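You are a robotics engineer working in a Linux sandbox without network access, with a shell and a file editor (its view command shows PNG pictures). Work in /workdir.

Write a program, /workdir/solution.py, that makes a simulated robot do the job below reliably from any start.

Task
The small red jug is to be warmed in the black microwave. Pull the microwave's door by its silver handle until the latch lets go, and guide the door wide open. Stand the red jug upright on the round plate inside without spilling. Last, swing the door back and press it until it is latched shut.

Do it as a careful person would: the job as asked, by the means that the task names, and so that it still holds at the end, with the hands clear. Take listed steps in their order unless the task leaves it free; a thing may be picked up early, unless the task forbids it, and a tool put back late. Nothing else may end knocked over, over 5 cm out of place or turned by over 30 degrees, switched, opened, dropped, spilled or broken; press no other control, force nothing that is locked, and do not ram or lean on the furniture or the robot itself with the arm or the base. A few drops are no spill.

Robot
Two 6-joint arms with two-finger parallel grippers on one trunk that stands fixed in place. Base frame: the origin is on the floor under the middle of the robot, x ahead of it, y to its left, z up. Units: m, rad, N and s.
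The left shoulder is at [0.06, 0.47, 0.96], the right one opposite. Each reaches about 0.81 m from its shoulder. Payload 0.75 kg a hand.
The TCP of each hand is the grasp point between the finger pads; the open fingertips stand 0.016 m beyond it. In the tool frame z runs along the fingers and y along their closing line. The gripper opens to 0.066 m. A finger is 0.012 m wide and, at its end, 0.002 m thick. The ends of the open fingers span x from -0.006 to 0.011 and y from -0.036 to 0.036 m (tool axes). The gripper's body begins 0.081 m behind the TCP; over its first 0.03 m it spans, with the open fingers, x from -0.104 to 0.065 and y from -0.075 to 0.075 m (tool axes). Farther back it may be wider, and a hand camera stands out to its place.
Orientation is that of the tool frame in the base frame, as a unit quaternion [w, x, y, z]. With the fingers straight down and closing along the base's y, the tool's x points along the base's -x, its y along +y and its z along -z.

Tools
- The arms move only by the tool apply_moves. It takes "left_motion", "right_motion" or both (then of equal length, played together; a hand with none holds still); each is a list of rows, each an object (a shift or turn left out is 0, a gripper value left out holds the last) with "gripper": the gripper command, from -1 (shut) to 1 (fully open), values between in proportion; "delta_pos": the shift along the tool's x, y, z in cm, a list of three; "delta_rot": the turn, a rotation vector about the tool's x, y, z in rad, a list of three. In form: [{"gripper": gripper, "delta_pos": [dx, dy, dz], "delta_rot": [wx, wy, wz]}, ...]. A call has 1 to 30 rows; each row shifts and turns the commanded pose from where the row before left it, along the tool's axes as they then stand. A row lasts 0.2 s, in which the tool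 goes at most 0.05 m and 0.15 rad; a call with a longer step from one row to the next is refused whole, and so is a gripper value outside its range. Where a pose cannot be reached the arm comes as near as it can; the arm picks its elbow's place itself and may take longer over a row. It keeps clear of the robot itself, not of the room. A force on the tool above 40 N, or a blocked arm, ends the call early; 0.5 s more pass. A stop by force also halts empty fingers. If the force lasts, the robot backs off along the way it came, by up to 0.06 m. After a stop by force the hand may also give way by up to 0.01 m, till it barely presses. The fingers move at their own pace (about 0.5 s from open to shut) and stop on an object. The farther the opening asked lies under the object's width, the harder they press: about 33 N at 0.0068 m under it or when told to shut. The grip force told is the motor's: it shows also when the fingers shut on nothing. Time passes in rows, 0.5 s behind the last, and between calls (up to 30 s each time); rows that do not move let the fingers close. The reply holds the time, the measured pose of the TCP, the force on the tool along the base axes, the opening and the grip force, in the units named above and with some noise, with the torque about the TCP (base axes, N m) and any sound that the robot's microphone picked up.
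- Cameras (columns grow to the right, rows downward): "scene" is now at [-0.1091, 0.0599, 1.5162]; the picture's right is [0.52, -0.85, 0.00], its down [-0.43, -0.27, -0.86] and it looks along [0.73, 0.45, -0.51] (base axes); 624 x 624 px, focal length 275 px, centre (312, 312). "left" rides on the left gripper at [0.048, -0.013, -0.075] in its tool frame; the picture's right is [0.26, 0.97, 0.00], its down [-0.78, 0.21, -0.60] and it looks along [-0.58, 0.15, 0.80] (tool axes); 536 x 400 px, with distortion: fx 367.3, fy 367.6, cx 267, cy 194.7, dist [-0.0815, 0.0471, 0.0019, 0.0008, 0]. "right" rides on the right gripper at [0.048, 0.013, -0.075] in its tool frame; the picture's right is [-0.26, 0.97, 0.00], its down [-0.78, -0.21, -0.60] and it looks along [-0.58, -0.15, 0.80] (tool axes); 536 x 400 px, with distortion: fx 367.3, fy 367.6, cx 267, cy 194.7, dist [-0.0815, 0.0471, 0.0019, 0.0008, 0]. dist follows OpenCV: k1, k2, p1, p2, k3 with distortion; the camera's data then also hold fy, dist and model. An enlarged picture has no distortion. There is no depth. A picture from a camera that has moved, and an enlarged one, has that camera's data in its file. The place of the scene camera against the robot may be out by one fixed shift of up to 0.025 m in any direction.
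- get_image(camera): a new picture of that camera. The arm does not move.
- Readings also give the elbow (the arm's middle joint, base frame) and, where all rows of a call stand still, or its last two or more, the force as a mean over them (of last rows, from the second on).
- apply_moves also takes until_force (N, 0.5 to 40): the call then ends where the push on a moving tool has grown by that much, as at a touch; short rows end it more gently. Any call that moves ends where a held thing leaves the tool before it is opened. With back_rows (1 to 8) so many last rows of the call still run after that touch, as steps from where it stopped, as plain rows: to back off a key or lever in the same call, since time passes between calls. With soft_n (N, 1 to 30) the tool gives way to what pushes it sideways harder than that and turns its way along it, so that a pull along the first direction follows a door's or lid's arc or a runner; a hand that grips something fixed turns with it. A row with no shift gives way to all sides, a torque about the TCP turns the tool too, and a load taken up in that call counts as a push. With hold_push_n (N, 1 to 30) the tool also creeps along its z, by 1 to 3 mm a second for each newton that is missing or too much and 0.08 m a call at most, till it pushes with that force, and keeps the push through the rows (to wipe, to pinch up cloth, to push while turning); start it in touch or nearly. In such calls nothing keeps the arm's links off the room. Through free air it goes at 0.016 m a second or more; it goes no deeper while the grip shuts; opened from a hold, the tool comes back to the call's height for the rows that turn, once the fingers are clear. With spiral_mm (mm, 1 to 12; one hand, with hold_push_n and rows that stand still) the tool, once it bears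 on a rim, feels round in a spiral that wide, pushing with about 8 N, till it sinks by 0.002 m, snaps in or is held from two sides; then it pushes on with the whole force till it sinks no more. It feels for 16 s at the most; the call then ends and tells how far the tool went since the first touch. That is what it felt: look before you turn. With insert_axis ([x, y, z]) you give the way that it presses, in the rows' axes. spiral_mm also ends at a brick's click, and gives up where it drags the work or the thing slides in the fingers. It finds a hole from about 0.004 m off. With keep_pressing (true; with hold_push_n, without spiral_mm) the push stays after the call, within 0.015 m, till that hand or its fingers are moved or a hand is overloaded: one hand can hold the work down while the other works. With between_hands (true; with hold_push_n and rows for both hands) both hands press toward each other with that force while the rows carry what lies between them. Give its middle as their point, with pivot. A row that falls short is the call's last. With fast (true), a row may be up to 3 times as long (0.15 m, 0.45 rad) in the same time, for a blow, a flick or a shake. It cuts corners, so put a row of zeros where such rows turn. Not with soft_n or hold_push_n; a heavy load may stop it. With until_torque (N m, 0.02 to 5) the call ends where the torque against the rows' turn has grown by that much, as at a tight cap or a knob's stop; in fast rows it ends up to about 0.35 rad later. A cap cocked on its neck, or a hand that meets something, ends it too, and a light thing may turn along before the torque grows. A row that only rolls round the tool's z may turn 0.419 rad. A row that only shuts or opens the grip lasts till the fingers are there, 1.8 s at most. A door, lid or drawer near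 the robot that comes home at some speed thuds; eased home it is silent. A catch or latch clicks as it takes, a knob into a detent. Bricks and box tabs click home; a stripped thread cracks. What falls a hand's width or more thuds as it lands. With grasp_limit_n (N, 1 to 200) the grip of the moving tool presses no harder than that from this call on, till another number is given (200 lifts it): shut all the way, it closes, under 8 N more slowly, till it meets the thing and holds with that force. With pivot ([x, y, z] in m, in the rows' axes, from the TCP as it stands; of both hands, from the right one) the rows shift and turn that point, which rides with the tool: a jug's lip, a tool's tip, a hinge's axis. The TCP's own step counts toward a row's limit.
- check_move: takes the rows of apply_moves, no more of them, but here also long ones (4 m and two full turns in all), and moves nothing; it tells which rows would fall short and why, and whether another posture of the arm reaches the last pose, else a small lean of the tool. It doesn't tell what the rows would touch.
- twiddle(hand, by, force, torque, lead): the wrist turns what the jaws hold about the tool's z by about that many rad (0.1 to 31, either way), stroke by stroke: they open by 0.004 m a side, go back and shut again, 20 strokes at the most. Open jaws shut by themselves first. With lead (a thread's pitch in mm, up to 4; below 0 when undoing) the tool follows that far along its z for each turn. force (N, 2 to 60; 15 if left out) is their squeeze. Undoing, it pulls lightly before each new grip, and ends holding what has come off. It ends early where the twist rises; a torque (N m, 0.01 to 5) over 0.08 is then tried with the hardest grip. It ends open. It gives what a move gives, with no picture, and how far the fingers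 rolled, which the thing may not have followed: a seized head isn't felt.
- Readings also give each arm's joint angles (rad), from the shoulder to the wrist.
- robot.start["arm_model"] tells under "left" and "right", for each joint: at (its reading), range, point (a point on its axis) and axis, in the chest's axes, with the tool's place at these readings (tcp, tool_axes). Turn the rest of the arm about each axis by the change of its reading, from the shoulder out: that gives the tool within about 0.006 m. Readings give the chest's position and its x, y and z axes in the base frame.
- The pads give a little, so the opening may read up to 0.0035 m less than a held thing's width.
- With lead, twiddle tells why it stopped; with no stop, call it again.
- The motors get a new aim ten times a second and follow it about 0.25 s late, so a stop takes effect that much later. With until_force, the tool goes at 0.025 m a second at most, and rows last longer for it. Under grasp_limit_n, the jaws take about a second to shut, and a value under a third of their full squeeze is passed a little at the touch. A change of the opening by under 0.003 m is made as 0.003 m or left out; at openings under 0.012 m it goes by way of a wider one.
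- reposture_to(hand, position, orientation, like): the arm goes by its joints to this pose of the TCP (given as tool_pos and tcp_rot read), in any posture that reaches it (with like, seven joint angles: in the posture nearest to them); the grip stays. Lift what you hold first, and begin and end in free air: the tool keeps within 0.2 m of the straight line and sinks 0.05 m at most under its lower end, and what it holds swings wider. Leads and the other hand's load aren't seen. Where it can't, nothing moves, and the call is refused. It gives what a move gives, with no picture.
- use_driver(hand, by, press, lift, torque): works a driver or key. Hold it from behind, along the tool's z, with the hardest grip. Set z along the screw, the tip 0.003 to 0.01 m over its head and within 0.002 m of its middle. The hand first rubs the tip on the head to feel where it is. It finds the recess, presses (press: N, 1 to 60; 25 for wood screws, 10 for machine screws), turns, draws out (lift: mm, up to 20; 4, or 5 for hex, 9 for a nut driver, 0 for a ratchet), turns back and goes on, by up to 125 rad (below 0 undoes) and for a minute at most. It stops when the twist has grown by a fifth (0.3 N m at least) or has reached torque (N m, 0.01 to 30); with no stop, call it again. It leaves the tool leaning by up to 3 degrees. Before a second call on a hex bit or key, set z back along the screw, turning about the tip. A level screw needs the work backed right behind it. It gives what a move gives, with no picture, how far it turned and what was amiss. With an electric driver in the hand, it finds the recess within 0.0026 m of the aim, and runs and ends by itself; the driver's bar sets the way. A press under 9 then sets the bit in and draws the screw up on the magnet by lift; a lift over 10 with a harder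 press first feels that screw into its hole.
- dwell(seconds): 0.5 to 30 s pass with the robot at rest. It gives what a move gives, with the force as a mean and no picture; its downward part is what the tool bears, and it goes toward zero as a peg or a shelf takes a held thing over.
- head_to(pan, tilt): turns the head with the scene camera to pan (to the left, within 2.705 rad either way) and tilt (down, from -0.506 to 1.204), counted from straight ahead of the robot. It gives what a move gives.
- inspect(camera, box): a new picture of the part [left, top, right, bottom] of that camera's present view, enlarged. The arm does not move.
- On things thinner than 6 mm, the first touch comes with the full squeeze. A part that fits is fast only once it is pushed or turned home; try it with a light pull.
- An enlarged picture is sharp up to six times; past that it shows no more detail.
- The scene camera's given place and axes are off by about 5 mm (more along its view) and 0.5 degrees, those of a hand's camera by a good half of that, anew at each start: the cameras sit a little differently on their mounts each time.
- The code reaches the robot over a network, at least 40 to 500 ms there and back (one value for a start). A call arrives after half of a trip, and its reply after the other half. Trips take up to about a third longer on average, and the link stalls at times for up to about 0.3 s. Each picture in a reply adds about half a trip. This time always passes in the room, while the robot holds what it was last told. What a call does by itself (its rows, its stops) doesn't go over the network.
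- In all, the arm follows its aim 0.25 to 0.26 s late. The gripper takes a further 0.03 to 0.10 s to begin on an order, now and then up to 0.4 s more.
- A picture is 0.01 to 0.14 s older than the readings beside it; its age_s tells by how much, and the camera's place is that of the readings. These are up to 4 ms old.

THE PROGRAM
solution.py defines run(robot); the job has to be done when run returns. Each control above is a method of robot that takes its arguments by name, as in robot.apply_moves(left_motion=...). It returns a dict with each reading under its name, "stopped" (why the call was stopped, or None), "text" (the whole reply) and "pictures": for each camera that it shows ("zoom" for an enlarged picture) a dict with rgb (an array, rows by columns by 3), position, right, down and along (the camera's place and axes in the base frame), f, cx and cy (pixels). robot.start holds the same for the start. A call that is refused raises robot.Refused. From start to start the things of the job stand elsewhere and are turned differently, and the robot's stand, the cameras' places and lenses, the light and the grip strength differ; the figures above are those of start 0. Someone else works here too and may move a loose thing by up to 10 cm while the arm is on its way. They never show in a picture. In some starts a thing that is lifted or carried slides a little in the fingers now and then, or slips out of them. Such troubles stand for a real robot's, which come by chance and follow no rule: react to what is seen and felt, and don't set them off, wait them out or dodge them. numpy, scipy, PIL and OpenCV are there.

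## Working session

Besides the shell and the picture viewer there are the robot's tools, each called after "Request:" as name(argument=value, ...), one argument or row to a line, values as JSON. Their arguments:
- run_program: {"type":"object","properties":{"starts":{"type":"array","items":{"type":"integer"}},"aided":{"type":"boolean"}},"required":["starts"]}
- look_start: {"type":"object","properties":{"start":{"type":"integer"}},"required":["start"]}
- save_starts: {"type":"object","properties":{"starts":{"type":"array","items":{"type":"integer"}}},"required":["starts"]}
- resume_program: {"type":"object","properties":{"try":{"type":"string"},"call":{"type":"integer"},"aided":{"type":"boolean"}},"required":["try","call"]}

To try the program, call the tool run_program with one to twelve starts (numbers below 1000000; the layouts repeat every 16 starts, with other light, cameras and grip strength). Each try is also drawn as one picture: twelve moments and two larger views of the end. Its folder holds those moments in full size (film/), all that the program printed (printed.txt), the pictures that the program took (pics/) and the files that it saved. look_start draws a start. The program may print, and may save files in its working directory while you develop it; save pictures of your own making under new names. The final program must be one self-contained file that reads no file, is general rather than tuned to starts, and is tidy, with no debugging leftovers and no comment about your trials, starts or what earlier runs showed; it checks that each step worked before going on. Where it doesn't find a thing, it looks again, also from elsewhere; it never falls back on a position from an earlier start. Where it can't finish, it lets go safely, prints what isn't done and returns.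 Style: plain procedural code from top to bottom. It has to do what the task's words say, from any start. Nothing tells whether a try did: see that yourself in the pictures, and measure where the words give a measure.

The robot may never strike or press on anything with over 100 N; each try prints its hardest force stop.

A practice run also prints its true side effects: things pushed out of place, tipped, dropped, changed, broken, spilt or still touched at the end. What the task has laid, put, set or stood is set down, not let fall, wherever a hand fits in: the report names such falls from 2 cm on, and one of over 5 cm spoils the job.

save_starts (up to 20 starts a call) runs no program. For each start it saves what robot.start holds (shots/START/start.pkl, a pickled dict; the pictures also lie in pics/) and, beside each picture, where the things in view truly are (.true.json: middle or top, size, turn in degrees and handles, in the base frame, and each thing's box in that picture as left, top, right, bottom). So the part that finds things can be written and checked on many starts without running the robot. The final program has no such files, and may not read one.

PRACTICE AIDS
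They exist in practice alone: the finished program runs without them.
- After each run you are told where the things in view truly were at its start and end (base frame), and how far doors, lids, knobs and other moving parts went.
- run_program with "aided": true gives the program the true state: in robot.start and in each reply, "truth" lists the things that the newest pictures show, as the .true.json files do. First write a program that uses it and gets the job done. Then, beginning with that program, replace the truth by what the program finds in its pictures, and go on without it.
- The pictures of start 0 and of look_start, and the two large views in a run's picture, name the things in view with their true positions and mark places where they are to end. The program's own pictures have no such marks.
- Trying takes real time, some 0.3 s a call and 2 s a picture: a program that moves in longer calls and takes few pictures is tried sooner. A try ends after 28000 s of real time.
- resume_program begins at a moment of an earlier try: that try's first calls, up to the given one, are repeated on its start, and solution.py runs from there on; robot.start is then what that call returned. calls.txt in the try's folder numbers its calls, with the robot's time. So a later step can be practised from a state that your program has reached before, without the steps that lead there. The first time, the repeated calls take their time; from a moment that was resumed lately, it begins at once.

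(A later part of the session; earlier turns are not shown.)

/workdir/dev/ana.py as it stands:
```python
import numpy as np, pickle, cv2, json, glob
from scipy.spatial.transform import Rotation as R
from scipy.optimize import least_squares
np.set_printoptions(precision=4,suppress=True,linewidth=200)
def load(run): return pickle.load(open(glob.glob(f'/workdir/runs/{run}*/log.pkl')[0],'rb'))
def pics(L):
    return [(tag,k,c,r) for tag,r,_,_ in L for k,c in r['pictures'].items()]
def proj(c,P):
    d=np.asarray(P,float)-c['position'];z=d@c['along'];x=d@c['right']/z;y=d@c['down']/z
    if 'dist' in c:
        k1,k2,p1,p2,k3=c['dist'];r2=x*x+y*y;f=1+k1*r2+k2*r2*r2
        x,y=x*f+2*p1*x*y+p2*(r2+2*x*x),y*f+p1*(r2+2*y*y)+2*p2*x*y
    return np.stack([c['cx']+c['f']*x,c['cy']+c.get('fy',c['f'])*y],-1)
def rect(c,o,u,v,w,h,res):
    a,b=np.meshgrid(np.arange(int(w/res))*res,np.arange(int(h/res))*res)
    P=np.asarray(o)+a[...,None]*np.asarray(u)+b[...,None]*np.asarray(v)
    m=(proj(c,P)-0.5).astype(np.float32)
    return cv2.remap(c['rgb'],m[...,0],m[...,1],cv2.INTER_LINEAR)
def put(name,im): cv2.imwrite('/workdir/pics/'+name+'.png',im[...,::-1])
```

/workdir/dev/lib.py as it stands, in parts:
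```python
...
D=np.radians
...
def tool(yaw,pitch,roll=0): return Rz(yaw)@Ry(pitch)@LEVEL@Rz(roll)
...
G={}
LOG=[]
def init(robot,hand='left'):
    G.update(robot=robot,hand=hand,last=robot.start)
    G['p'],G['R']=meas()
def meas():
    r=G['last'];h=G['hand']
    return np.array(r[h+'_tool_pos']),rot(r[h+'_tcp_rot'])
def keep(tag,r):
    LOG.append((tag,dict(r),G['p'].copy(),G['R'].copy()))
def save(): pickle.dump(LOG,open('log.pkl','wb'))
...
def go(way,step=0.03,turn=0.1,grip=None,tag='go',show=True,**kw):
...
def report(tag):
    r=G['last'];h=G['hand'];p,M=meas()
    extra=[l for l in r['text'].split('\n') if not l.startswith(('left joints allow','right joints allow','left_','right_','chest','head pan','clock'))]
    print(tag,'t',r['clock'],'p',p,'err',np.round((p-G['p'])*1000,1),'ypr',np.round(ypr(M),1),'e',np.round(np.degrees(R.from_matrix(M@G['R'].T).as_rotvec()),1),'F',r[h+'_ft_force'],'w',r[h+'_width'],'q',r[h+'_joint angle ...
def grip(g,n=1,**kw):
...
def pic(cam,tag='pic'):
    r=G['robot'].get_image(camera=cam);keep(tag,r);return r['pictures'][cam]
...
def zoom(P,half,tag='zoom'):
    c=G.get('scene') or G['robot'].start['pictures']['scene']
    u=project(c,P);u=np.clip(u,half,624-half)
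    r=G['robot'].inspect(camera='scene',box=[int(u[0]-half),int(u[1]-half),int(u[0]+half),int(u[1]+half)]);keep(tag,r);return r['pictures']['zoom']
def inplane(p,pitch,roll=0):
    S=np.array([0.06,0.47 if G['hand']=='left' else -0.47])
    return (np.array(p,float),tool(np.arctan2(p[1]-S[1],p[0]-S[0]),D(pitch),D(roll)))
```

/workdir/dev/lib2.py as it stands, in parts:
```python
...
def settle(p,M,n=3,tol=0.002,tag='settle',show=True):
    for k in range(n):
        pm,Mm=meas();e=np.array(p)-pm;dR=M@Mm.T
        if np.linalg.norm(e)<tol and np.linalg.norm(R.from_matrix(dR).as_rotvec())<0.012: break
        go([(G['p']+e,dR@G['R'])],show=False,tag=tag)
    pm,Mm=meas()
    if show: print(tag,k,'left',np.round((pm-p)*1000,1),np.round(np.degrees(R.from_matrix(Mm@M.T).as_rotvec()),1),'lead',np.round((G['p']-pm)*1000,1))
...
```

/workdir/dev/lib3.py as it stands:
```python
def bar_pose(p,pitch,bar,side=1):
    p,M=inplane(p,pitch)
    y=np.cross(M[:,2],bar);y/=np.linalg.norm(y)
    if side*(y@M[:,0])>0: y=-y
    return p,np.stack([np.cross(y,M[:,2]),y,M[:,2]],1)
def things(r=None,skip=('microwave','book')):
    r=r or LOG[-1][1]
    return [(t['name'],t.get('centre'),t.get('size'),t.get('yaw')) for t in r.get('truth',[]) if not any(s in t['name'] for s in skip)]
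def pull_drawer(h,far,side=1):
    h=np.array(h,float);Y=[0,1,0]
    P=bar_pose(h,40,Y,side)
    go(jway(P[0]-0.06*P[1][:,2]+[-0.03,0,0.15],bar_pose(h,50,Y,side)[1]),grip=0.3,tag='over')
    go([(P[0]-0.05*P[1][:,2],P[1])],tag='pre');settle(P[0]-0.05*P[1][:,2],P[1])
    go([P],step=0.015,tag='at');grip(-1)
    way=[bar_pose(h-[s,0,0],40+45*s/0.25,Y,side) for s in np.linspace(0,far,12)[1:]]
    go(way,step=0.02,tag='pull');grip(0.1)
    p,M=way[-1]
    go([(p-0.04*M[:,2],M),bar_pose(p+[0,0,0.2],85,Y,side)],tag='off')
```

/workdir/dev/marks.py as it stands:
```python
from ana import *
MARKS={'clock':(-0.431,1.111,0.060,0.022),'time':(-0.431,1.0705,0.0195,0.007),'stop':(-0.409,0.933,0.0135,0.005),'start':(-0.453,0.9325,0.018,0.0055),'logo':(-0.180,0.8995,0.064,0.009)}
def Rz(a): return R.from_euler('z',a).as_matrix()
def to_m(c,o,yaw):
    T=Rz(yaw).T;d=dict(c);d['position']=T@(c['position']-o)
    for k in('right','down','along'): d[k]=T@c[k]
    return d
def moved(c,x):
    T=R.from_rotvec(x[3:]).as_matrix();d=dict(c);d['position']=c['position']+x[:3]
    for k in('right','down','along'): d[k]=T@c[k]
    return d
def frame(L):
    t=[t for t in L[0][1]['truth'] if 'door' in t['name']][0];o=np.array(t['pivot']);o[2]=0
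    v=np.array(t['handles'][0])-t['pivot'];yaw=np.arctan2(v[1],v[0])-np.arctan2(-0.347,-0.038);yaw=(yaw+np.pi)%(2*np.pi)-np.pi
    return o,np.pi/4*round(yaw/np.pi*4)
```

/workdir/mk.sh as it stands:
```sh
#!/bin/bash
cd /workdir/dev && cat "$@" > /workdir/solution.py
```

View /workdir/pics/a.png

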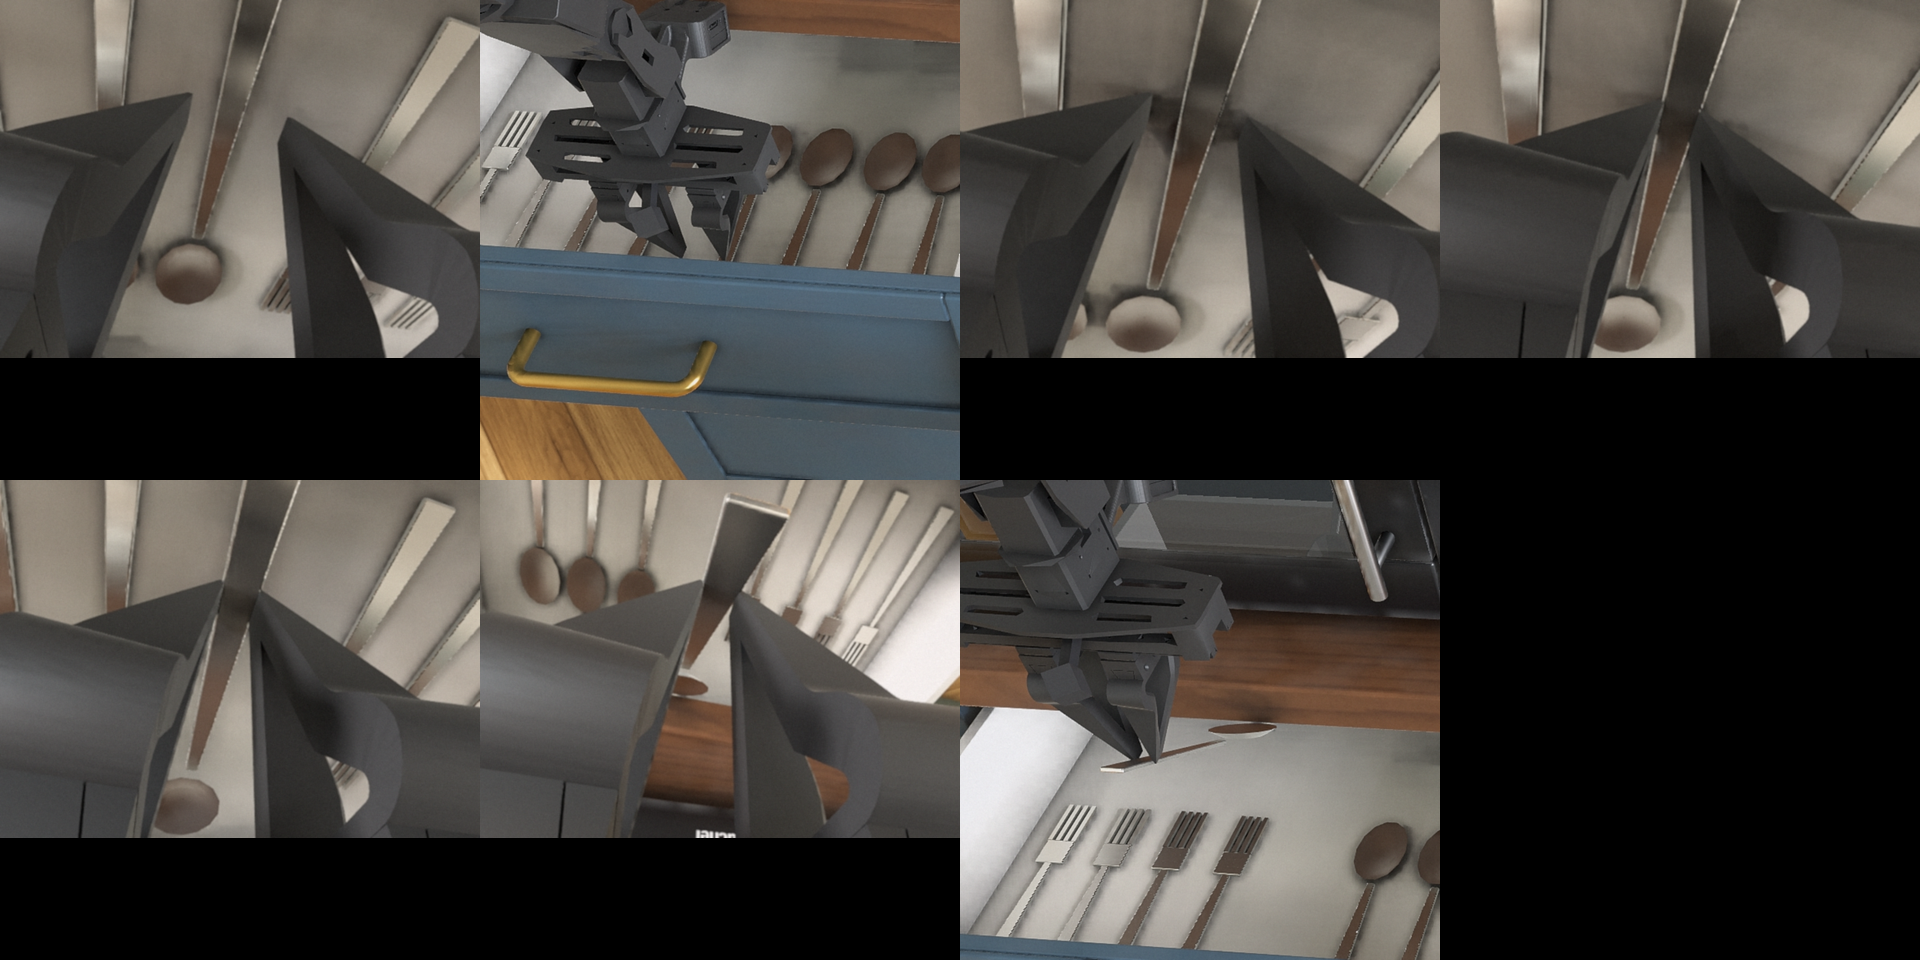

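```bash
cd /workdir/dev
cat >> lib3.py <<'E'
def tip(F,pitch,yaw=None):
    F=np.array(F,float)
    M=inplane(F,pitch)[1] if yaw is None else tool(D(yaw),D(pitch))
    return F-0.016*M[:,2],M
def press(n=5,rows=5,g=None):
    r=G['robot'].apply_moves(**{G['hand']+'_motion':[{} if g is None else {'gripper':g}]*rows},hold_push_n=n);G['last']=r;keep('press',r);report('press');return r
def spoon_state(tag):
    pic(G['hand'],tag);p,M=meas();F=p+0.016*M[:,2]
    s=[t for t in LOG[-1][1]['truth'] if t['name']=='spoon']
    if not s: print(tag,'no spoon');return
    c=min((np.array(t['centre']) for t in s),key=lambda c:np.linalg.norm(c-F));v=M.T@(c-F)
    print(tag,'spoon',c,'in tool',np.round(v*1000),'dist %.1f beta %.1f'%(1000*np.linalg.norm(v),np.degrees(np.arctan2(-v[0],v[2]))),'w',G['last'][G['hand']+'_width'])
E
cat > e8.py <<'E'
def run(robot):
    init(robot,'left');G['scene']=robot.get_image(camera='scene')['pictures']['scene']
    y=0.473
    go([tip([0.43,y,0.85],100)],grip=-0.2);settle(*tip([0.43,y,0.85],100))
    go([tip([0.43,y,0.71],100)]);settle(*tip([0.43,y,0.71],100))
    press(4,6);press(4,1,-1);spoon_state('held')
    G['p'],G['R']=meas()
    go([(G['p']+[0,0,0.02],G['R'])],step=0.01,tag='lift');G['p'],G['R']=meas()
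    go([tip([0.44,y,0.79],97),tip([0.47,y,0.81],85)],step=0.015,tag='lift');spoon_state('under')
    go([tip([0.47,y,0.86],65)],step=0.01,tag='pivot');spoon_state('half');zoom([0.5,y,0.85],55)
    go([tip([0.47,y,0.92],54)],step=0.01,tag='pivot');spoon_state('most')
    go([tip([0.47,y,0.99],54)],step=0.01,tag='pivot');spoon_state('free');zoom([0.5,y,0.95],55)
    save()
E
../mk.sh lib.py lib2.py lib3.py e8.py
```

```text
(no output)
```

Request:
resume_program(
  try="011_start17",
  call=27,
  aided=true,
)

```text
start 17: the program ran to its end; ended at 98 s after 19 calls; force stops 0; side effects: place mat was pushed out of place; sideboard drawer1 was changed; sideboard drawer2 was changed; picture: runs/013_start17/film.png
truly, at the start (base frame, m): microwave door middle [0.646, 0.536, 1.011], turned to 0.0 degrees (shut 0.0, open 100.0); starter culture jug middle [0.854, 0.368, 1.183], turned -21.0 degrees; microwave time dial middle [0.621, 0.292, 1.017], turned to -0.0 degrees (shut 0.0, open 330.0); microwave stop button middle [0.63, 0.314, 0.909], slid to -0.0 (shut 0.0, open 0.002); microwave start button middle [0.63, 0.27, 0.909], slid to -0.0 (shut 0.0, open 0.002)
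truly, at the end (base frame, m): microwave door middle [0.646, 0.536, 1.011], turned to 0.0 degrees (shut 0.0, open 100.0); starter culture jug middle [0.854, 0.368, 1.183], turned -21.0 degrees; microwave time dial middle [0.621, 0.292, 1.017], turned to -0.0 degrees (shut 0.0, open 330.0); microwave stop button middle [0.63, 0.314, 0.909], slid to -0.0 (shut 0.0, open 0.002); microwave start button middle [0.63, 0.27, 0.909], slid to -0.0 (shut 0.0, open 0.002); first sideboard drawer middle [0.52, 0.49, 0.721], slid to 0.2287 (shut 0.0, open 0.32); spoon middle [0.49, 0.488, 0.698], turned 14.0 degrees; spoon middle [0.501, 0.426, 0.698], turned 0.0 degrees; fork middle [0.5, 0.541, 0.696], turned -1.0 degrees; spoon middle [0.5, 0.376, 0.698], turned -1.0 degrees; fork middle [0.502, 0.59, 0.696], turned 0.0 degrees; spoon middle [0.502, 0.329, 0.698], turned 1.0 degrees; fork middle [0.502, 0.637, 0.696], turned 0.0 degrees; fork middle [0.501, 0.684, 0.696], turned -1.0 degrees; microwave turntable middle [0.826, 0.528, 0.908], turned to 0.0 degrees (shut 0.0, open 90.0)
truly, parts that move: microwave door turns from 0 (shut) to 100 (open) degrees: 0 at the start, 0 to 0 on the way, 0 at the end; microwave time dial turns from 0 (shut) to 330 (open) degrees: -0 at the start, -0 to -0 on the way, -0 at the end; microwave stop button slides from 0 (shut) to 2 (open) mm: -0 at the start, -0 to -0 on the way, -0 at the end; microwave start button slides from 0 (shut) to 2 (open) mm: -0 at the start, -0 to -0 on the way, -0 at the end; first sideboard drawer slides from 0 (shut) to 320 (open) mm: 228.7 at the start, 228.7 to 228.7 on the way, 228.7 at the end; microwave turntable turns from 0 (shut) to 90 (open) degrees: 0 at the start, 0 to 0 on the way, 0 at the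 end; first sideboard door turns from 0 (shut) to 92 (open) degrees: 0 at the start, 0 to 0 on the way, 0 at the end
 t 75.4 p [0.43   0.4732 0.7269] err [-2.8  0.2  1.1] ypr [-179.    79.6 -179.8] e [-0.   0.4  0.3] F [-9.9, -0.7, 6.1] w 0.0269 q [-0.009, 0.644, 0.0, 1.859, 0.0, 0.824, 0.003] [] ['stops so far: 1, the hardest at 40 N']
settle 1 left [-0.5  0.3 -1.5] [0.1 0.1 0.3] lead [ 3.3 -0.5  0.3]
press t 78.8 p [0.4324 0.4736 0.7134] err [ -3.2   0.8 -11.2] ypr [-179.6   80.2  179.6] e [0.  0.2 0.7] F [-3.3, -0.9, 5.7] w 0.0269 q [-0.009, 0.679, 0.0, 1.852, -0.002, 0.782, 0.005] [] ['stops so far: 1, the hardest at 40 N']
press t 80.6 p [0.4325 0.4737 0.713 ] err [ -3.1   0.9 -11.6] ypr [-179.6   80.2  179.6] e [0.  0.2 0.7] F [-7.4, -0.4, 14.7] w 0.0116 q [-0.009, 0.681, 0.0, 1.852, -0.002, 0.782, 0.005] [] ['stops so far: 1, the hardest at 40 N']
held spoon [0.5   0.474 0.698] in tool [-69.  -1. -13.] dist 70.2 beta 100.4 w 0.0116
lift t 82.8 p [0.4278 0.4735 0.716 ] err [ -4.7  -0.2 -17. ] ypr [-179.6   78.8  179.6] e [-0.   1.5  0. ] F [12.2, 0.8, -11.3] w 0.0116 q [-0.009, 0.674, 0.0, 1.854, -0.002, 0.81, 0.005] [] ['stops so far: 1, the hardest at 40 N']
STOP stopped in row 10 (left hand): the held thing left the tool; the commanded pose is now the measured one
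lift t 86.5 p [0.4668 0.4724 0.8282] err [0. 0. 0.] ypr [ 1.6 85.2  1.1] e [0. 0. 0.] F [-4.5, 0.3, 0.0] w 0.0 q [-0.005, 0.358, 0.0, 1.913, -0.003, 0.791, 0.003] [] ['heard: thud', 'stops so far: 1, the hardest at 40 N', 'stopped in row 10 (left hand): the held thing left the tool; the commanded pose is now the measured one']
under spoon [0.49  0.488 0.698] in tool [-12.  15. 116.] dist 117.4 beta 6.1 w 0.0
pivot t 89.1 p [0.463  0.4738 0.8691] err [-0.2  0.8 -5.4] ypr [ 0.5 66.2  0. ] e [0.  1.2 0.1] F [14.0, 0.3, -3.3] w 0.0 q [-0.01, 0.127, 0.0, 2.164, 0.003, 0.436, -0.005] [] ['stops so far: 1, the hardest at 40 N']
half spoon [0.49  0.488 0.698] in tool [ 44.  14. 152.] dist 158.4 beta -16.3 w 0.0
pivot t 92.7 p [0.4607 0.4729 0.9283] err [ 0.1 -0.  -4.6] ypr [ 0.5 55.1 -0.1] e [-0.1  1.1  0.2] F [13.5, 1.7, -0.7] w 0.0 q [-0.007, -0.065, 0.0, 2.241, 0.0, 0.356, 0.002] [] ['stops so far: 1, the hardest at 40 N']
most spoon [0.49  0.488 0.698] in tool [108.  15. 190.] dist 218.6 beta -29.6 w 0.0
pivot t 95.9 p [0.4589 0.4727 0.9925] err [ -1.7  -0.2 -10.4] ypr [ 0.2 55.4 -0.2] e [-0.1  1.4  0. ] F [1.1, -1.0, -10.1] w 0.0 q [-0.007, -0.178, 0.0, 2.119, 0.0, 0.599, 0.002] [] ['stops so far: 1, the hardest at 40 N']
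free spoon [0.49  0.488 0.698] in tool [141.  16. 244.] dist 282.6 beta -30.0 w 0.0
```

```bash
cd /workdir/dev
python3 - <<'E'
from marks import *
ims=[]
for s in (16,17,18,21,22,24,27,31):
    L=load(f'010_start{s}');o,yaw=frame(L);row=[]
    for tag,k,c,r in pics(L):
        if tag in('front','v2'):
            row.append(rect(to_m(c,o,yaw),[0,-0.1,1.17],[0,-1,0],[0,0,-1],0.42,0.32,0.001))
    ims.append(np.hstack(row))
put('a',np.vstack([np.hstack(ims[i:i+2]) for i in range(0,8,2)]))
print({k:v for k,v in c.items() if k!='rgb'})
E
```

```text
{'position': array([-0.1068, -0.0494,  1.5082]), 'right': array([-0.4424, -0.8968,  0.    ]), 'down': array([-0.5102,  0.2517, -0.8224]), 'along': array([ 0.7375, -0.3638, -0.5689]), 'f': 1546.9, 'cx': -234.0, 'cy': 606.0, 'age_s': 0.014}
```

View /workdir/pics/a.png

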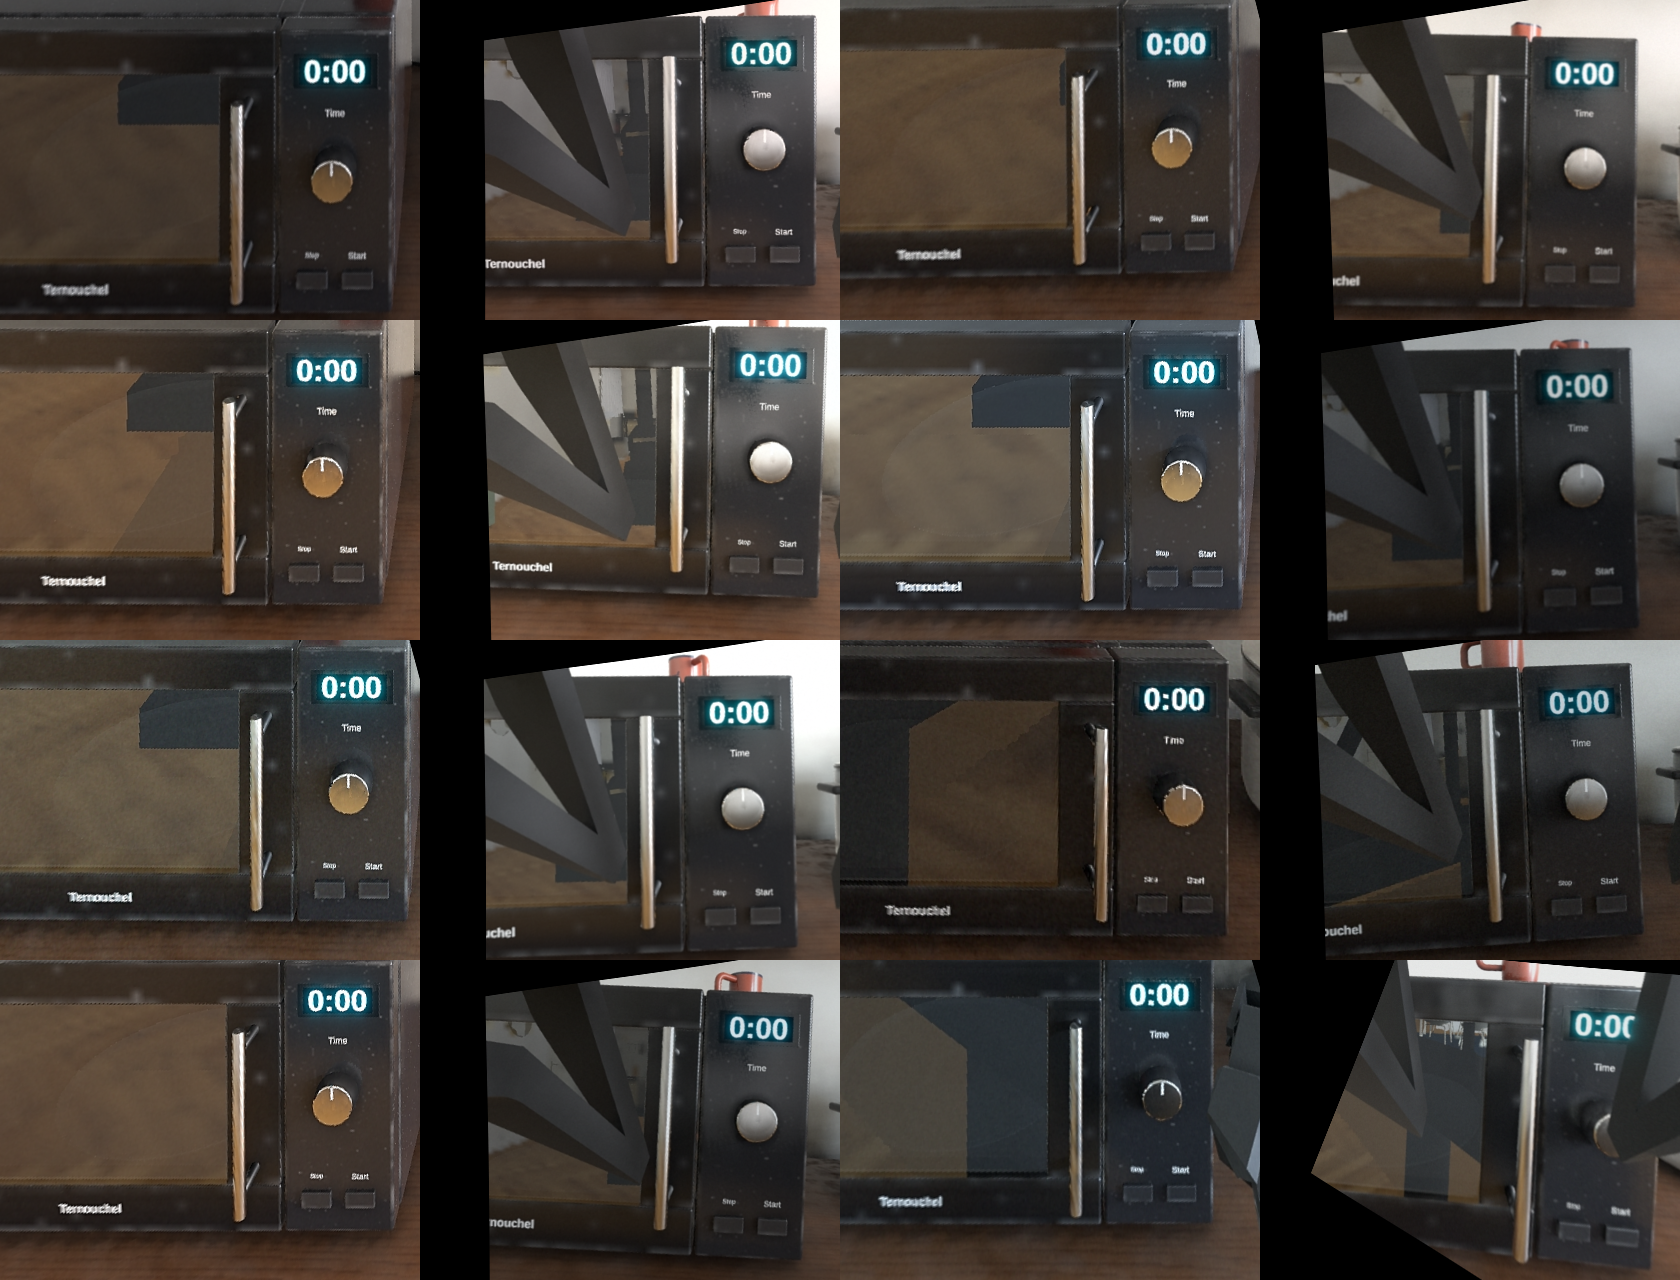

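```bash
cd /workdir/dev; cat > vis.py <<'E'
import numpy as np, cv2
from scipy.optimize import least_squares
from scipy.spatial.transform import Rotation

def about(axis, angle):
    return Rotation.from_euler(axis, angle).as_matrix()

def project(cam, points):
    d = np.asarray(points, float) - cam['position']
    depth = np.maximum(d @ cam['along'], 1e-3)
    x, y = d @ cam['right'] / depth, d @ cam['down'] / depth
    if 'dist' in cam:
        k1, k2, p1, p2, _ = cam['dist']
        r2 = np.minimum(x * x + y * y, 2.0)
        gain = 1 + k1 * r2 + k2 * r2 * r2
        x, y = (x * gain + 2 * p1 * x * y + p2 * (r2 + 2 * x * x),
                y * gain + 2 * p2 * x * y + p1 * (r2 + 2 * y * y))
    return np.stack([cam['cx'] + cam['f'] * x, cam['cy'] + cam.get('fy', cam['f']) * y], -1)

def carried(cam, turn, shift):
    axes = {k: turn @ cam[k] for k in ('right', 'down', 'along')}
    return {**cam, **axes, 'position': turn @ cam['position'] + shift}

def nudged(cam, x):
    turn = Rotation.from_rotvec(x[3:]).as_matrix()
    return carried(cam, turn, cam['position'] - turn @ cam['position'] + x[:3])

def sample(cam, points, image=None):
    uv = (project(cam, points) - 0.5).astype(np.float32)
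    return cv2.remap(cam['rgb'] if image is None else image, uv[..., 0], uv[..., 1], cv2.INTER_LINEAR)

def grid(centre, across, down, half_w, half_h, step=0.001):
    a, b = np.meshgrid(np.arange(-half_w, half_w + 1) * step, np.arange(-half_h, half_h + 1) * step)
    return np.asarray(centre) + a[..., None] * np.asarray(across) + b[..., None] * np.asarray(down)

MARKS = {'clock': (-0.431, 1.111), 'time': (-0.431, 1.0705), 'keys': (-0.431, 0.933), 'logo': (-0.180, 0.8995)}

def stencil(name):
    half_w, half_h = {'clock': (36, 15), 'time': (18, 10), 'keys': (38, 9), 'logo': (40, 11)}[name]
    x, y = np.meshgrid(np.arange(-half_w, half_w + 1.0), np.arange(-half_h, half_h + 1.0))
    box = lambda at, w, h: np.clip(w + 0.5 - abs(x - at), 0, 1) * np.clip(h + 0.5 - abs(y), 0, 1)
    if name == 'clock':
        ink = box(-7.5, 2, 8) * (abs(y) > 2)
        for at in (-22, 7, 23):
            ink = ink + (np.hypot((x - at) / 7.5, y / 11) < 1) * (np.hypot((x - at) / 3, y / 7.5) > 1)
    else:
        ink = {'time': box(0, 9.5, 3), 'keys': box(-22, 6.5, 2) + box(22, 9, 2.5), 'logo': box(0, 32, 4)}[name]
    return cv2.GaussianBlur(ink.astype(np.float32), (0, 0), 1.2)

def peak(score):
    row, col = np.unravel_index(np.argmax(score), score.shape)
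    if not (0 < row < score.shape[0] - 1 and 0 < col < score.shape[1] - 1):
        return -1.0, np.zeros(2)
    offset = lambda a, b, c: 0.5 * (a - c) / min(a - 2 * b + c, -1e-9)
    return score[row, col], np.array([col + offset(*score[row, col - 1:col + 2]) - score.shape[1] // 2,
                                      row + offset(*score[row - 1:row + 2, col]) - score.shape[0] // 2])

def find_mark(cam, name, reach):
    ink = stencil(name)
    centre = np.array([0.0, *MARKS[name]])
    points = grid(centre, [0, -1, 0], [0, 0, -1], ink.shape[1] // 2 + reach, ink.shape[0] // 2 + reach)
    white = cv2.GaussianBlur(sample(cam, points).min(2).astype(np.float32), (0, 0), 1.2)
    noise = np.random.default_rng(0).normal(0, 2, white.shape).astype(np.float32)
    score, at = peak(cv2.matchTemplate(white + noise, ink, cv2.TM_CCOEFF_NORMED))
    return score, centre - 0.001 * np.array([0, *at])

def fit_camera(cam, seen, slack):
    points, pixels = np.array([s[0] for s in seen]), np.array([s[1] for s in seen])
    grain = 0.0005 * cam['f'] / np.linalg.norm(points[0] - cam['position'])
    miss = lambda x: np.r_[(project(nudged(cam, x), points) - pixels).ravel() / grain, x / slack]
    fit = least_squares(miss, np.zeros(6), x_scale=slack)
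    return nudged(cam, fit.x), 2 * fit.cost

def find_front(cam, slack, reach=60):
    best, seen, found = cam, {}, {}
    for name, window in (('clock', reach), ('time', 7), ('keys', 25), ('logo', 35),
                         ('clock', 4), ('time', 4), ('keys', 4), ('logo', 4)):
        score, at = find_mark(best, name, window)
        found[name] = round(float(score), 2)
        if score < 0.7:
            seen.pop(name, None)
            if name == 'clock':
                return None, found, seen, 0
            continue
        seen[name] = (np.array([0.0, *MARKS[name]]), project(best, at))
        best, cost = fit_camera(cam, list(seen.values()), slack)
    return best, found, seen, cost
E
cat > t1.py <<'E'
from marks import load,pics,frame,to_m,pickle,R
from vis import *
import time
np.set_printoptions(precision=1,suppress=True,linewidth=200)
OBS=[]
for s in (16,17,18,21,22,24,27,31):
    L=load(f'010_start{s}');o,yaw=frame(L)
    for tag,k,c,r in pics(L):
        if tag=='front' or tag[0]=='v':
            m=to_m(c,o,yaw);slack=np.array([.02]*3+[.009]*3) if tag=='front' else np.array([.01]*3+[.06]*3)
            t=time.time();b,found,seen,cost=find_front(m,slack)
            if b is None: print(s,tag,found);continue
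            A=lambda c:np.stack([c['right'],c['down'],c['along']],1)
            rv=np.degrees(R.from_matrix(A(b)@A(m).T).as_rotvec())
            print(s,tag,list(found.values()),'cost %.1f'%cost,'dp',(b['position']-m['position'])*1000,'rot',rv,'t %.2f'%(time.time()-t))
            OBS.append((s,tag,{k:v for k,v in m.items() if k!='rgb'},seen,{k:v for k,v in r.items() if k not in('pictures','text','truth')},o,yaw))
pickle.dump(OBS,open('obs.pkl','wb'))
E
python3 t1.py
```

```text
16 front [0.88, 0.97, 0.96, 0.97] cost 7.4 dp [20.8  3.7 -3.4] rot [ 0.2 -0.2  0.1] t 0.04
16 v1 [0.88, 0.96, 0.97, 0.97] cost 4.6 dp [-0.7  4.   4. ] rot [-0.1  1.7 -0.6] t 0.03
16 v2 [0.88, 0.91, 0.97, 0.95] cost 7.6 dp [ 0.5  3.1 -0.3] rot [0.4 0.9 1.2] t 0.03
16 v3 [0.86, 0.96, 0.94, 0.06] cost 3.9 dp [ 1.4 -0.1  1.4] rot [-0.3  1.4  0. ] t 0.02
16 v4 [0.88, 0.96, 0.95, 0.96] cost 4.3 dp [-1.2  4.2  3.5] rot [-0.3  1.4 -0.7] t 0.03
16 v6 [0.87, 0.93, 0.97, 0.96] cost 6.0 dp [4.  4.9 1.8] rot [0.6 0.4 2.2] t 0.03
16 v7 [0.86, 0.95, 0.97, 0.06] cost 2.4 dp [ 0.5 -0.6  2.8] rot [-1.   0.5 -0.2] t 0.02
17 front [0.89, 0.97, 0.97, 0.97] cost 8.3 dp [-6.   2.3 -7.7] rot [ 0.5  0.4 -0.3] t 0.02
17 v1 [0.87, 0.97, 0.95, 0.97] cost 4.6 dp [-0.1 -3.5  3.9] rot [-0.3 -1.8  1. ] t 0.03
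17 v2 [0.88, 0.94, 0.95, -1.0] cost 6.1 dp [-4.  -1.3  4.2] rot [-0.9 -1.7 -1.1] t 0.02
17 v3 [0.87, 0.96, 0.96, 0.06] cost 5.5 dp [-4.3  1.1  3.8] rot [-0.  -1.9  0.4] t 0.02
17 v4 [0.88, 0.97, 0.95, 0.96] cost 4.3 dp [-2.8 -3.6  2.3] rot [-0.  -2.2  1. ] t 0.03
17 v6 [0.87, 0.96, 0.96, -1.0] cost 6.5 dp [-9.1 -5.3 -1. ] rot [-1.1 -0.1 -2.5] t 0.03
17 v7 [0.88, 0.97, 0.97, 0.06] cost 2.1 dp [-4.4  4.4  0.9] rot [1.3 0.1 1.3] t 0.02
17 v8 [0.88, 0.95, 0.05, 0.06] cost 0.9 dp [ 0.4 -1.   5.9] rot [ 1.6 -1.6 -0.4] t 0.02
18 front [0.89, 0.95, 0.98, 0.97] cost 6.8 dp [ 8.2 -5.9 -8.2] rot [-0.1  0.3  0.2] t 0.02
18 v1 [0.87, 0.96, 0.96, 0.97] cost 4.6 dp [-0.9  5.5  3. ] rot [-1.6  2.9 -0.5] t 0.03
18 v2 [0.87, 0.94, 0.97, 0.96] cost 5.8 dp [ 0.5  5.5 -3.4] rot [-1.   2.   2.2] t 0.03
18 v3 [0.85, 0.95, 0.95, 0.06] cost 4.0 dp [ 3.7  2.9 -0.7] rot [-1.4  2.4  2. ] t 0.02
18 v4 [0.89, 0.96, 0.96, 0.94] cost 4.3 dp [-3.7  4.9  2.1] rot [-1.7  2.2 -0.3] t 0.03
18 v6 [0.86, 0.89, 0.97, 0.96] cost 7.3 dp [ 6.1  9.7 -2. ] rot [-0.3  1.8  3.9] t 0.03
18 v7 [0.86, 0.94, 0.97, 0.06] cost 1.5 dp [2.4 1.  2.2] rot [-2.7  0.6  1.2] t 0.02
21 front [0.89, 0.95, 0.96, 0.96] cost 8.9 dp [ 15.7   8.3 -14.3] rot [0.2 0.1 0.4] t 0.02
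21 v1 [0.89, 0.97, 0.95, 0.97] cost 5.7 dp [ 9.3 -4.4 -4.9] rot [ 1.4 -2.1 -0.5] t 0.03
21 v2 [0.88, 0.95, 0.96, -1.0] cost 6.9 dp [10.9 -4.2  0.9] rot [ 1.5 -1.5 -1.9] t 0.03
21 v3 [0.87, 0.96, 0.96, 0.06] cost 5.1 dp [ 9.8 -3.2  5.1] rot [ 1.9 -1.6 -1.4] t 0.03
21 v4 [0.9, 0.96, 0.95, 0.85] cost 27.5 dp [-0.6 -9.6 -9.3] rot [ 2.5 -3.5  0.5] t 0.04
21 v6 [0.87, 0.96, 0.96, -1.0] cost 5.8 dp [ 8.6 -3.3  3.8] rot [ 1.3 -1.1 -2.5] t 0.03
21 v7 [0.88, 0.96, 0.95, 0.06] cost 3.0 dp [ 9.7 -6.9  1. ] rot [ 2.3 -1.2 -1.2] t 0.02
22 front [0.88, 0.95, 0.97, 0.96] cost 9.2 dp [  5.2  12.1 -12.1] rot [0.1 0.1 0.6] t 0.02
22 v1 [0.88, 0.97, 0.96, 0.97] cost 3.7 dp [ 2.8 -3.3  4.4] rot [ 0.8 -1.5 -0.5] t 0.03
22 v2 [0.88, 0.94, 0.96, -1.0] cost 6.5 dp [ 1.4 -2.8  4.6] rot [ 0.9 -1.7 -1.7] t 0.02
22 v3 [0.86, 0.96, 0.96, 0.06] cost 4.4 dp [ 0.3 -2.8  5.4] rot [ 1.1 -1.7 -1.8] t 0.02
22 v4 [0.91, 0.96, 0.96, 0.92] cost 7.0 dp [-2.7 -5.6  1.6] rot [ 1.2 -2.4 -0.4] t 0.03
22 v6 [0.86, 0.96, 0.97, -1.0] cost 5.4 dp [-0.8 -3.9  5.2] rot [ 0.9 -1.3 -2.3] t 0.02
22 v7 [0.87, 0.95, 0.97, 0.06] cost 2.0 dp [ 0.7 -2.8  3.1] rot [ 1.5 -1.4 -1.4] t 0.02
24 front [0.88, 0.95, 0.96, 0.97] cost 4.0 dp [ 5.8 -7.5 -8.1] rot [-0.2 -0.1  0.5] t 0.02
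24 v2 [0.88, 0.92, 0.97, -1.0] cost 7.2 dp [ 3.2 -2.7  1.5] rot [ 2.7 -0.6 -1.5] t 0.02
24 v3 [0.86, 0.95, 0.96, 0.06] cost 4.8 dp [ 3.8 -1.7  3.6] rot [ 3.1 -1.  -0.8] t 0.02
24 v6 [0.86, 0.94, 0.96, -1.0] cost 5.0 dp [ 3.2 -1.1  2.4] rot [ 3.3 -0.2 -0.9] t 0.03
24 v7 [0.86, 0.96, 0.97, 0.06] cost 3.4 dp [ 3.7 -3.9  3.5] rot [ 2.5 -1.5 -1.2] t 0.02
27 front [0.89, 0.95, 0.97, 0.96] cost 7.6 dp [ -2.1  -2.  -11.4] rot [0.3 0.4 0.3] t 0.03
27 v1 [0.86, 0.96, 0.97, 0.97] cost 4.6 dp [-3.1  1.2  5.2] rot [-2.3 -0.5  0.3] t 0.03
27 v2 [0.82, 0.89, 0.96, 0.84] cost 34.6 dp [ -4.5 -10.1  16.6] rot [-1.4  1.6  2.9] t 0.03
27 v3 [0.86, 0.96, 0.94, -1.0] cost 5.4 dp [-4.3  6.5  2.6] rot [-1.1 -0.8  3.8] t 0.02
27 v4 [0.88, 0.96, 0.96, 0.94] cost 5.2 dp [-5.9  1.1  3.4] rot [-2.  -1.2  0.7] t 0.03
27 v6 [0.88, 0.93, 0.96, 0.96] cost 8.7 dp [-10.1   3.1  -3.7] rot [-1.9  1.4  0.9] t 0.03
27 v7 [0.86, 0.95, 0.97, 0.06] cost 4.1 dp [-3.1  7.6  3.7] rot [-1.  -1.1  3.5] t 0.03
27 v8 [0.88, 0.97, -1.0, -1.0] cost 17.1 dp [-10.3 -24.5  14.6] rot [ 2.1 -0.4  4.1] t 0.03
31 front [0.88, 0.97, 0.97, 0.96] cost 5.9 dp [ -6.2 -12.7 -16.5] rot [-0.   0.3  0.1] t 0.03
31 v1 {'clock': 0.56}
31 v2 [0.8, 0.96, 0.92, -1.0] cost 2.8 dp [ 2.   3.1 -1.4] rot [-2.6  0.2  2. ] t 0.02
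31 v3 {'clock': 0.48}
31 v4 {'clock': 0.31}
31 v8 [0.87, 0.93, 0.05, 0.06] cost 0.3 dp [1.  1.2 3.7] rot [-0.5 -0.5  0.7] t 0.02
```

```bash
cd /workdir/dev; cat > t2.py <<'E'
from vis import *
import pickle
np.set_printoptions(precision=1,suppress=True,linewidth=200)
OBS=pickle.load(open('obs.pkl','rb'))
bad={(21,'v4'),(27,'v2'),(27,'v8'),(31,'v2'),(31,'v8'),(17,'v8'),(22,'v4'),(27,'v4'),(18,'v4')}
OBS=[o for o in OBS if (o[0],o[1]) not in bad]
names=list(MARKS);P0=np.array([[0,*MARKS[n]] for n in names])
def res(x):
    P=P0+x[:12].reshape(4,3);out=[x[:12]/0.004,[(x[4]+x[7])/2/0.0002]]
    for i,(s,tag,m,seen,r,o,yaw) in enumerate(OBS):
        d=x[12+6*i:18+6*i];c=nudged(m,d);slack=np.array([.02]*3+[.009]*3) if tag=='front' else np.array([.008]*3+[.04]*3)
        g=0.0003*m['f']/np.linalg.norm(P[0]-m['position'])
        out+=[(project(c,P[names.index(n)])-v[1])/g for n,v in seen.items()]+[d/slack]
    return np.concatenate(out)
f=least_squares(res,np.zeros(12+6*len(OBS)),x_scale=0.01)
print(2*f.cost,len(OBS));print(np.array2string(P0+f.x[:12].reshape(4,3),precision=4))
for i,(s,tag,m,seen,r,o,yaw) in enumerate(OBS):
    d=f.x[12+6*i:18+6*i]
    if tag=='front': print(s,tag,d[:3]*1000,np.degrees(d[3:]));continue
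    h='left' if o[1]>0 else 'right'
    q=r[h+'_tcp_rot'];M=about('z',-yaw)@Rotation.from_quat([*q[1:],q[0]]).as_matrix();p=about('z',-yaw)@(np.array(r[h+'_tool_pos'])-o)
    T=Rotation.from_rotvec(d[3:]).as_matrix()
    e=lambda P:(T@(P-m['position'])+m['position']+d[:3]-P)*1000
    print('  ',tag,len(seen),'cam',d[:3]*1000,'tcp',e(p),'wrist',e(p-0.2*M[:,2]),'rot',np.degrees(d[3:]),'in tool',np.degrees(M.T@d[3:]),np.round(r[h+'_joint angles'],2)[[0,1,3,4,5,6]])
E
python3 t2.py
```

```text
104.88494541690494 43
[[-0.0003 -0.4297  1.1103]
 [ 0.0002 -0.4312  1.0696]
 [ 0.0001 -0.4308  0.9314]
 [-0.0003 -0.1794  0.8984]]
16 front [14.6  7.2 -4.2] [-0.  -0.4 -0.1]Traceback (most recent call last):
  File "/workdir/dev/t2.py", line 21, in <module>
    q=r[h+'_tcp_rot'];M=about('z',-yaw)@Rotation.from_quat([*q[1:],q[0]]).as_matrix();p=about('z',-yaw)@(np.array(r[h+'_tool_pos'])-o)
      ~^^^^^^^^^^^^^^
KeyError: 'left_tcp_rot'
```

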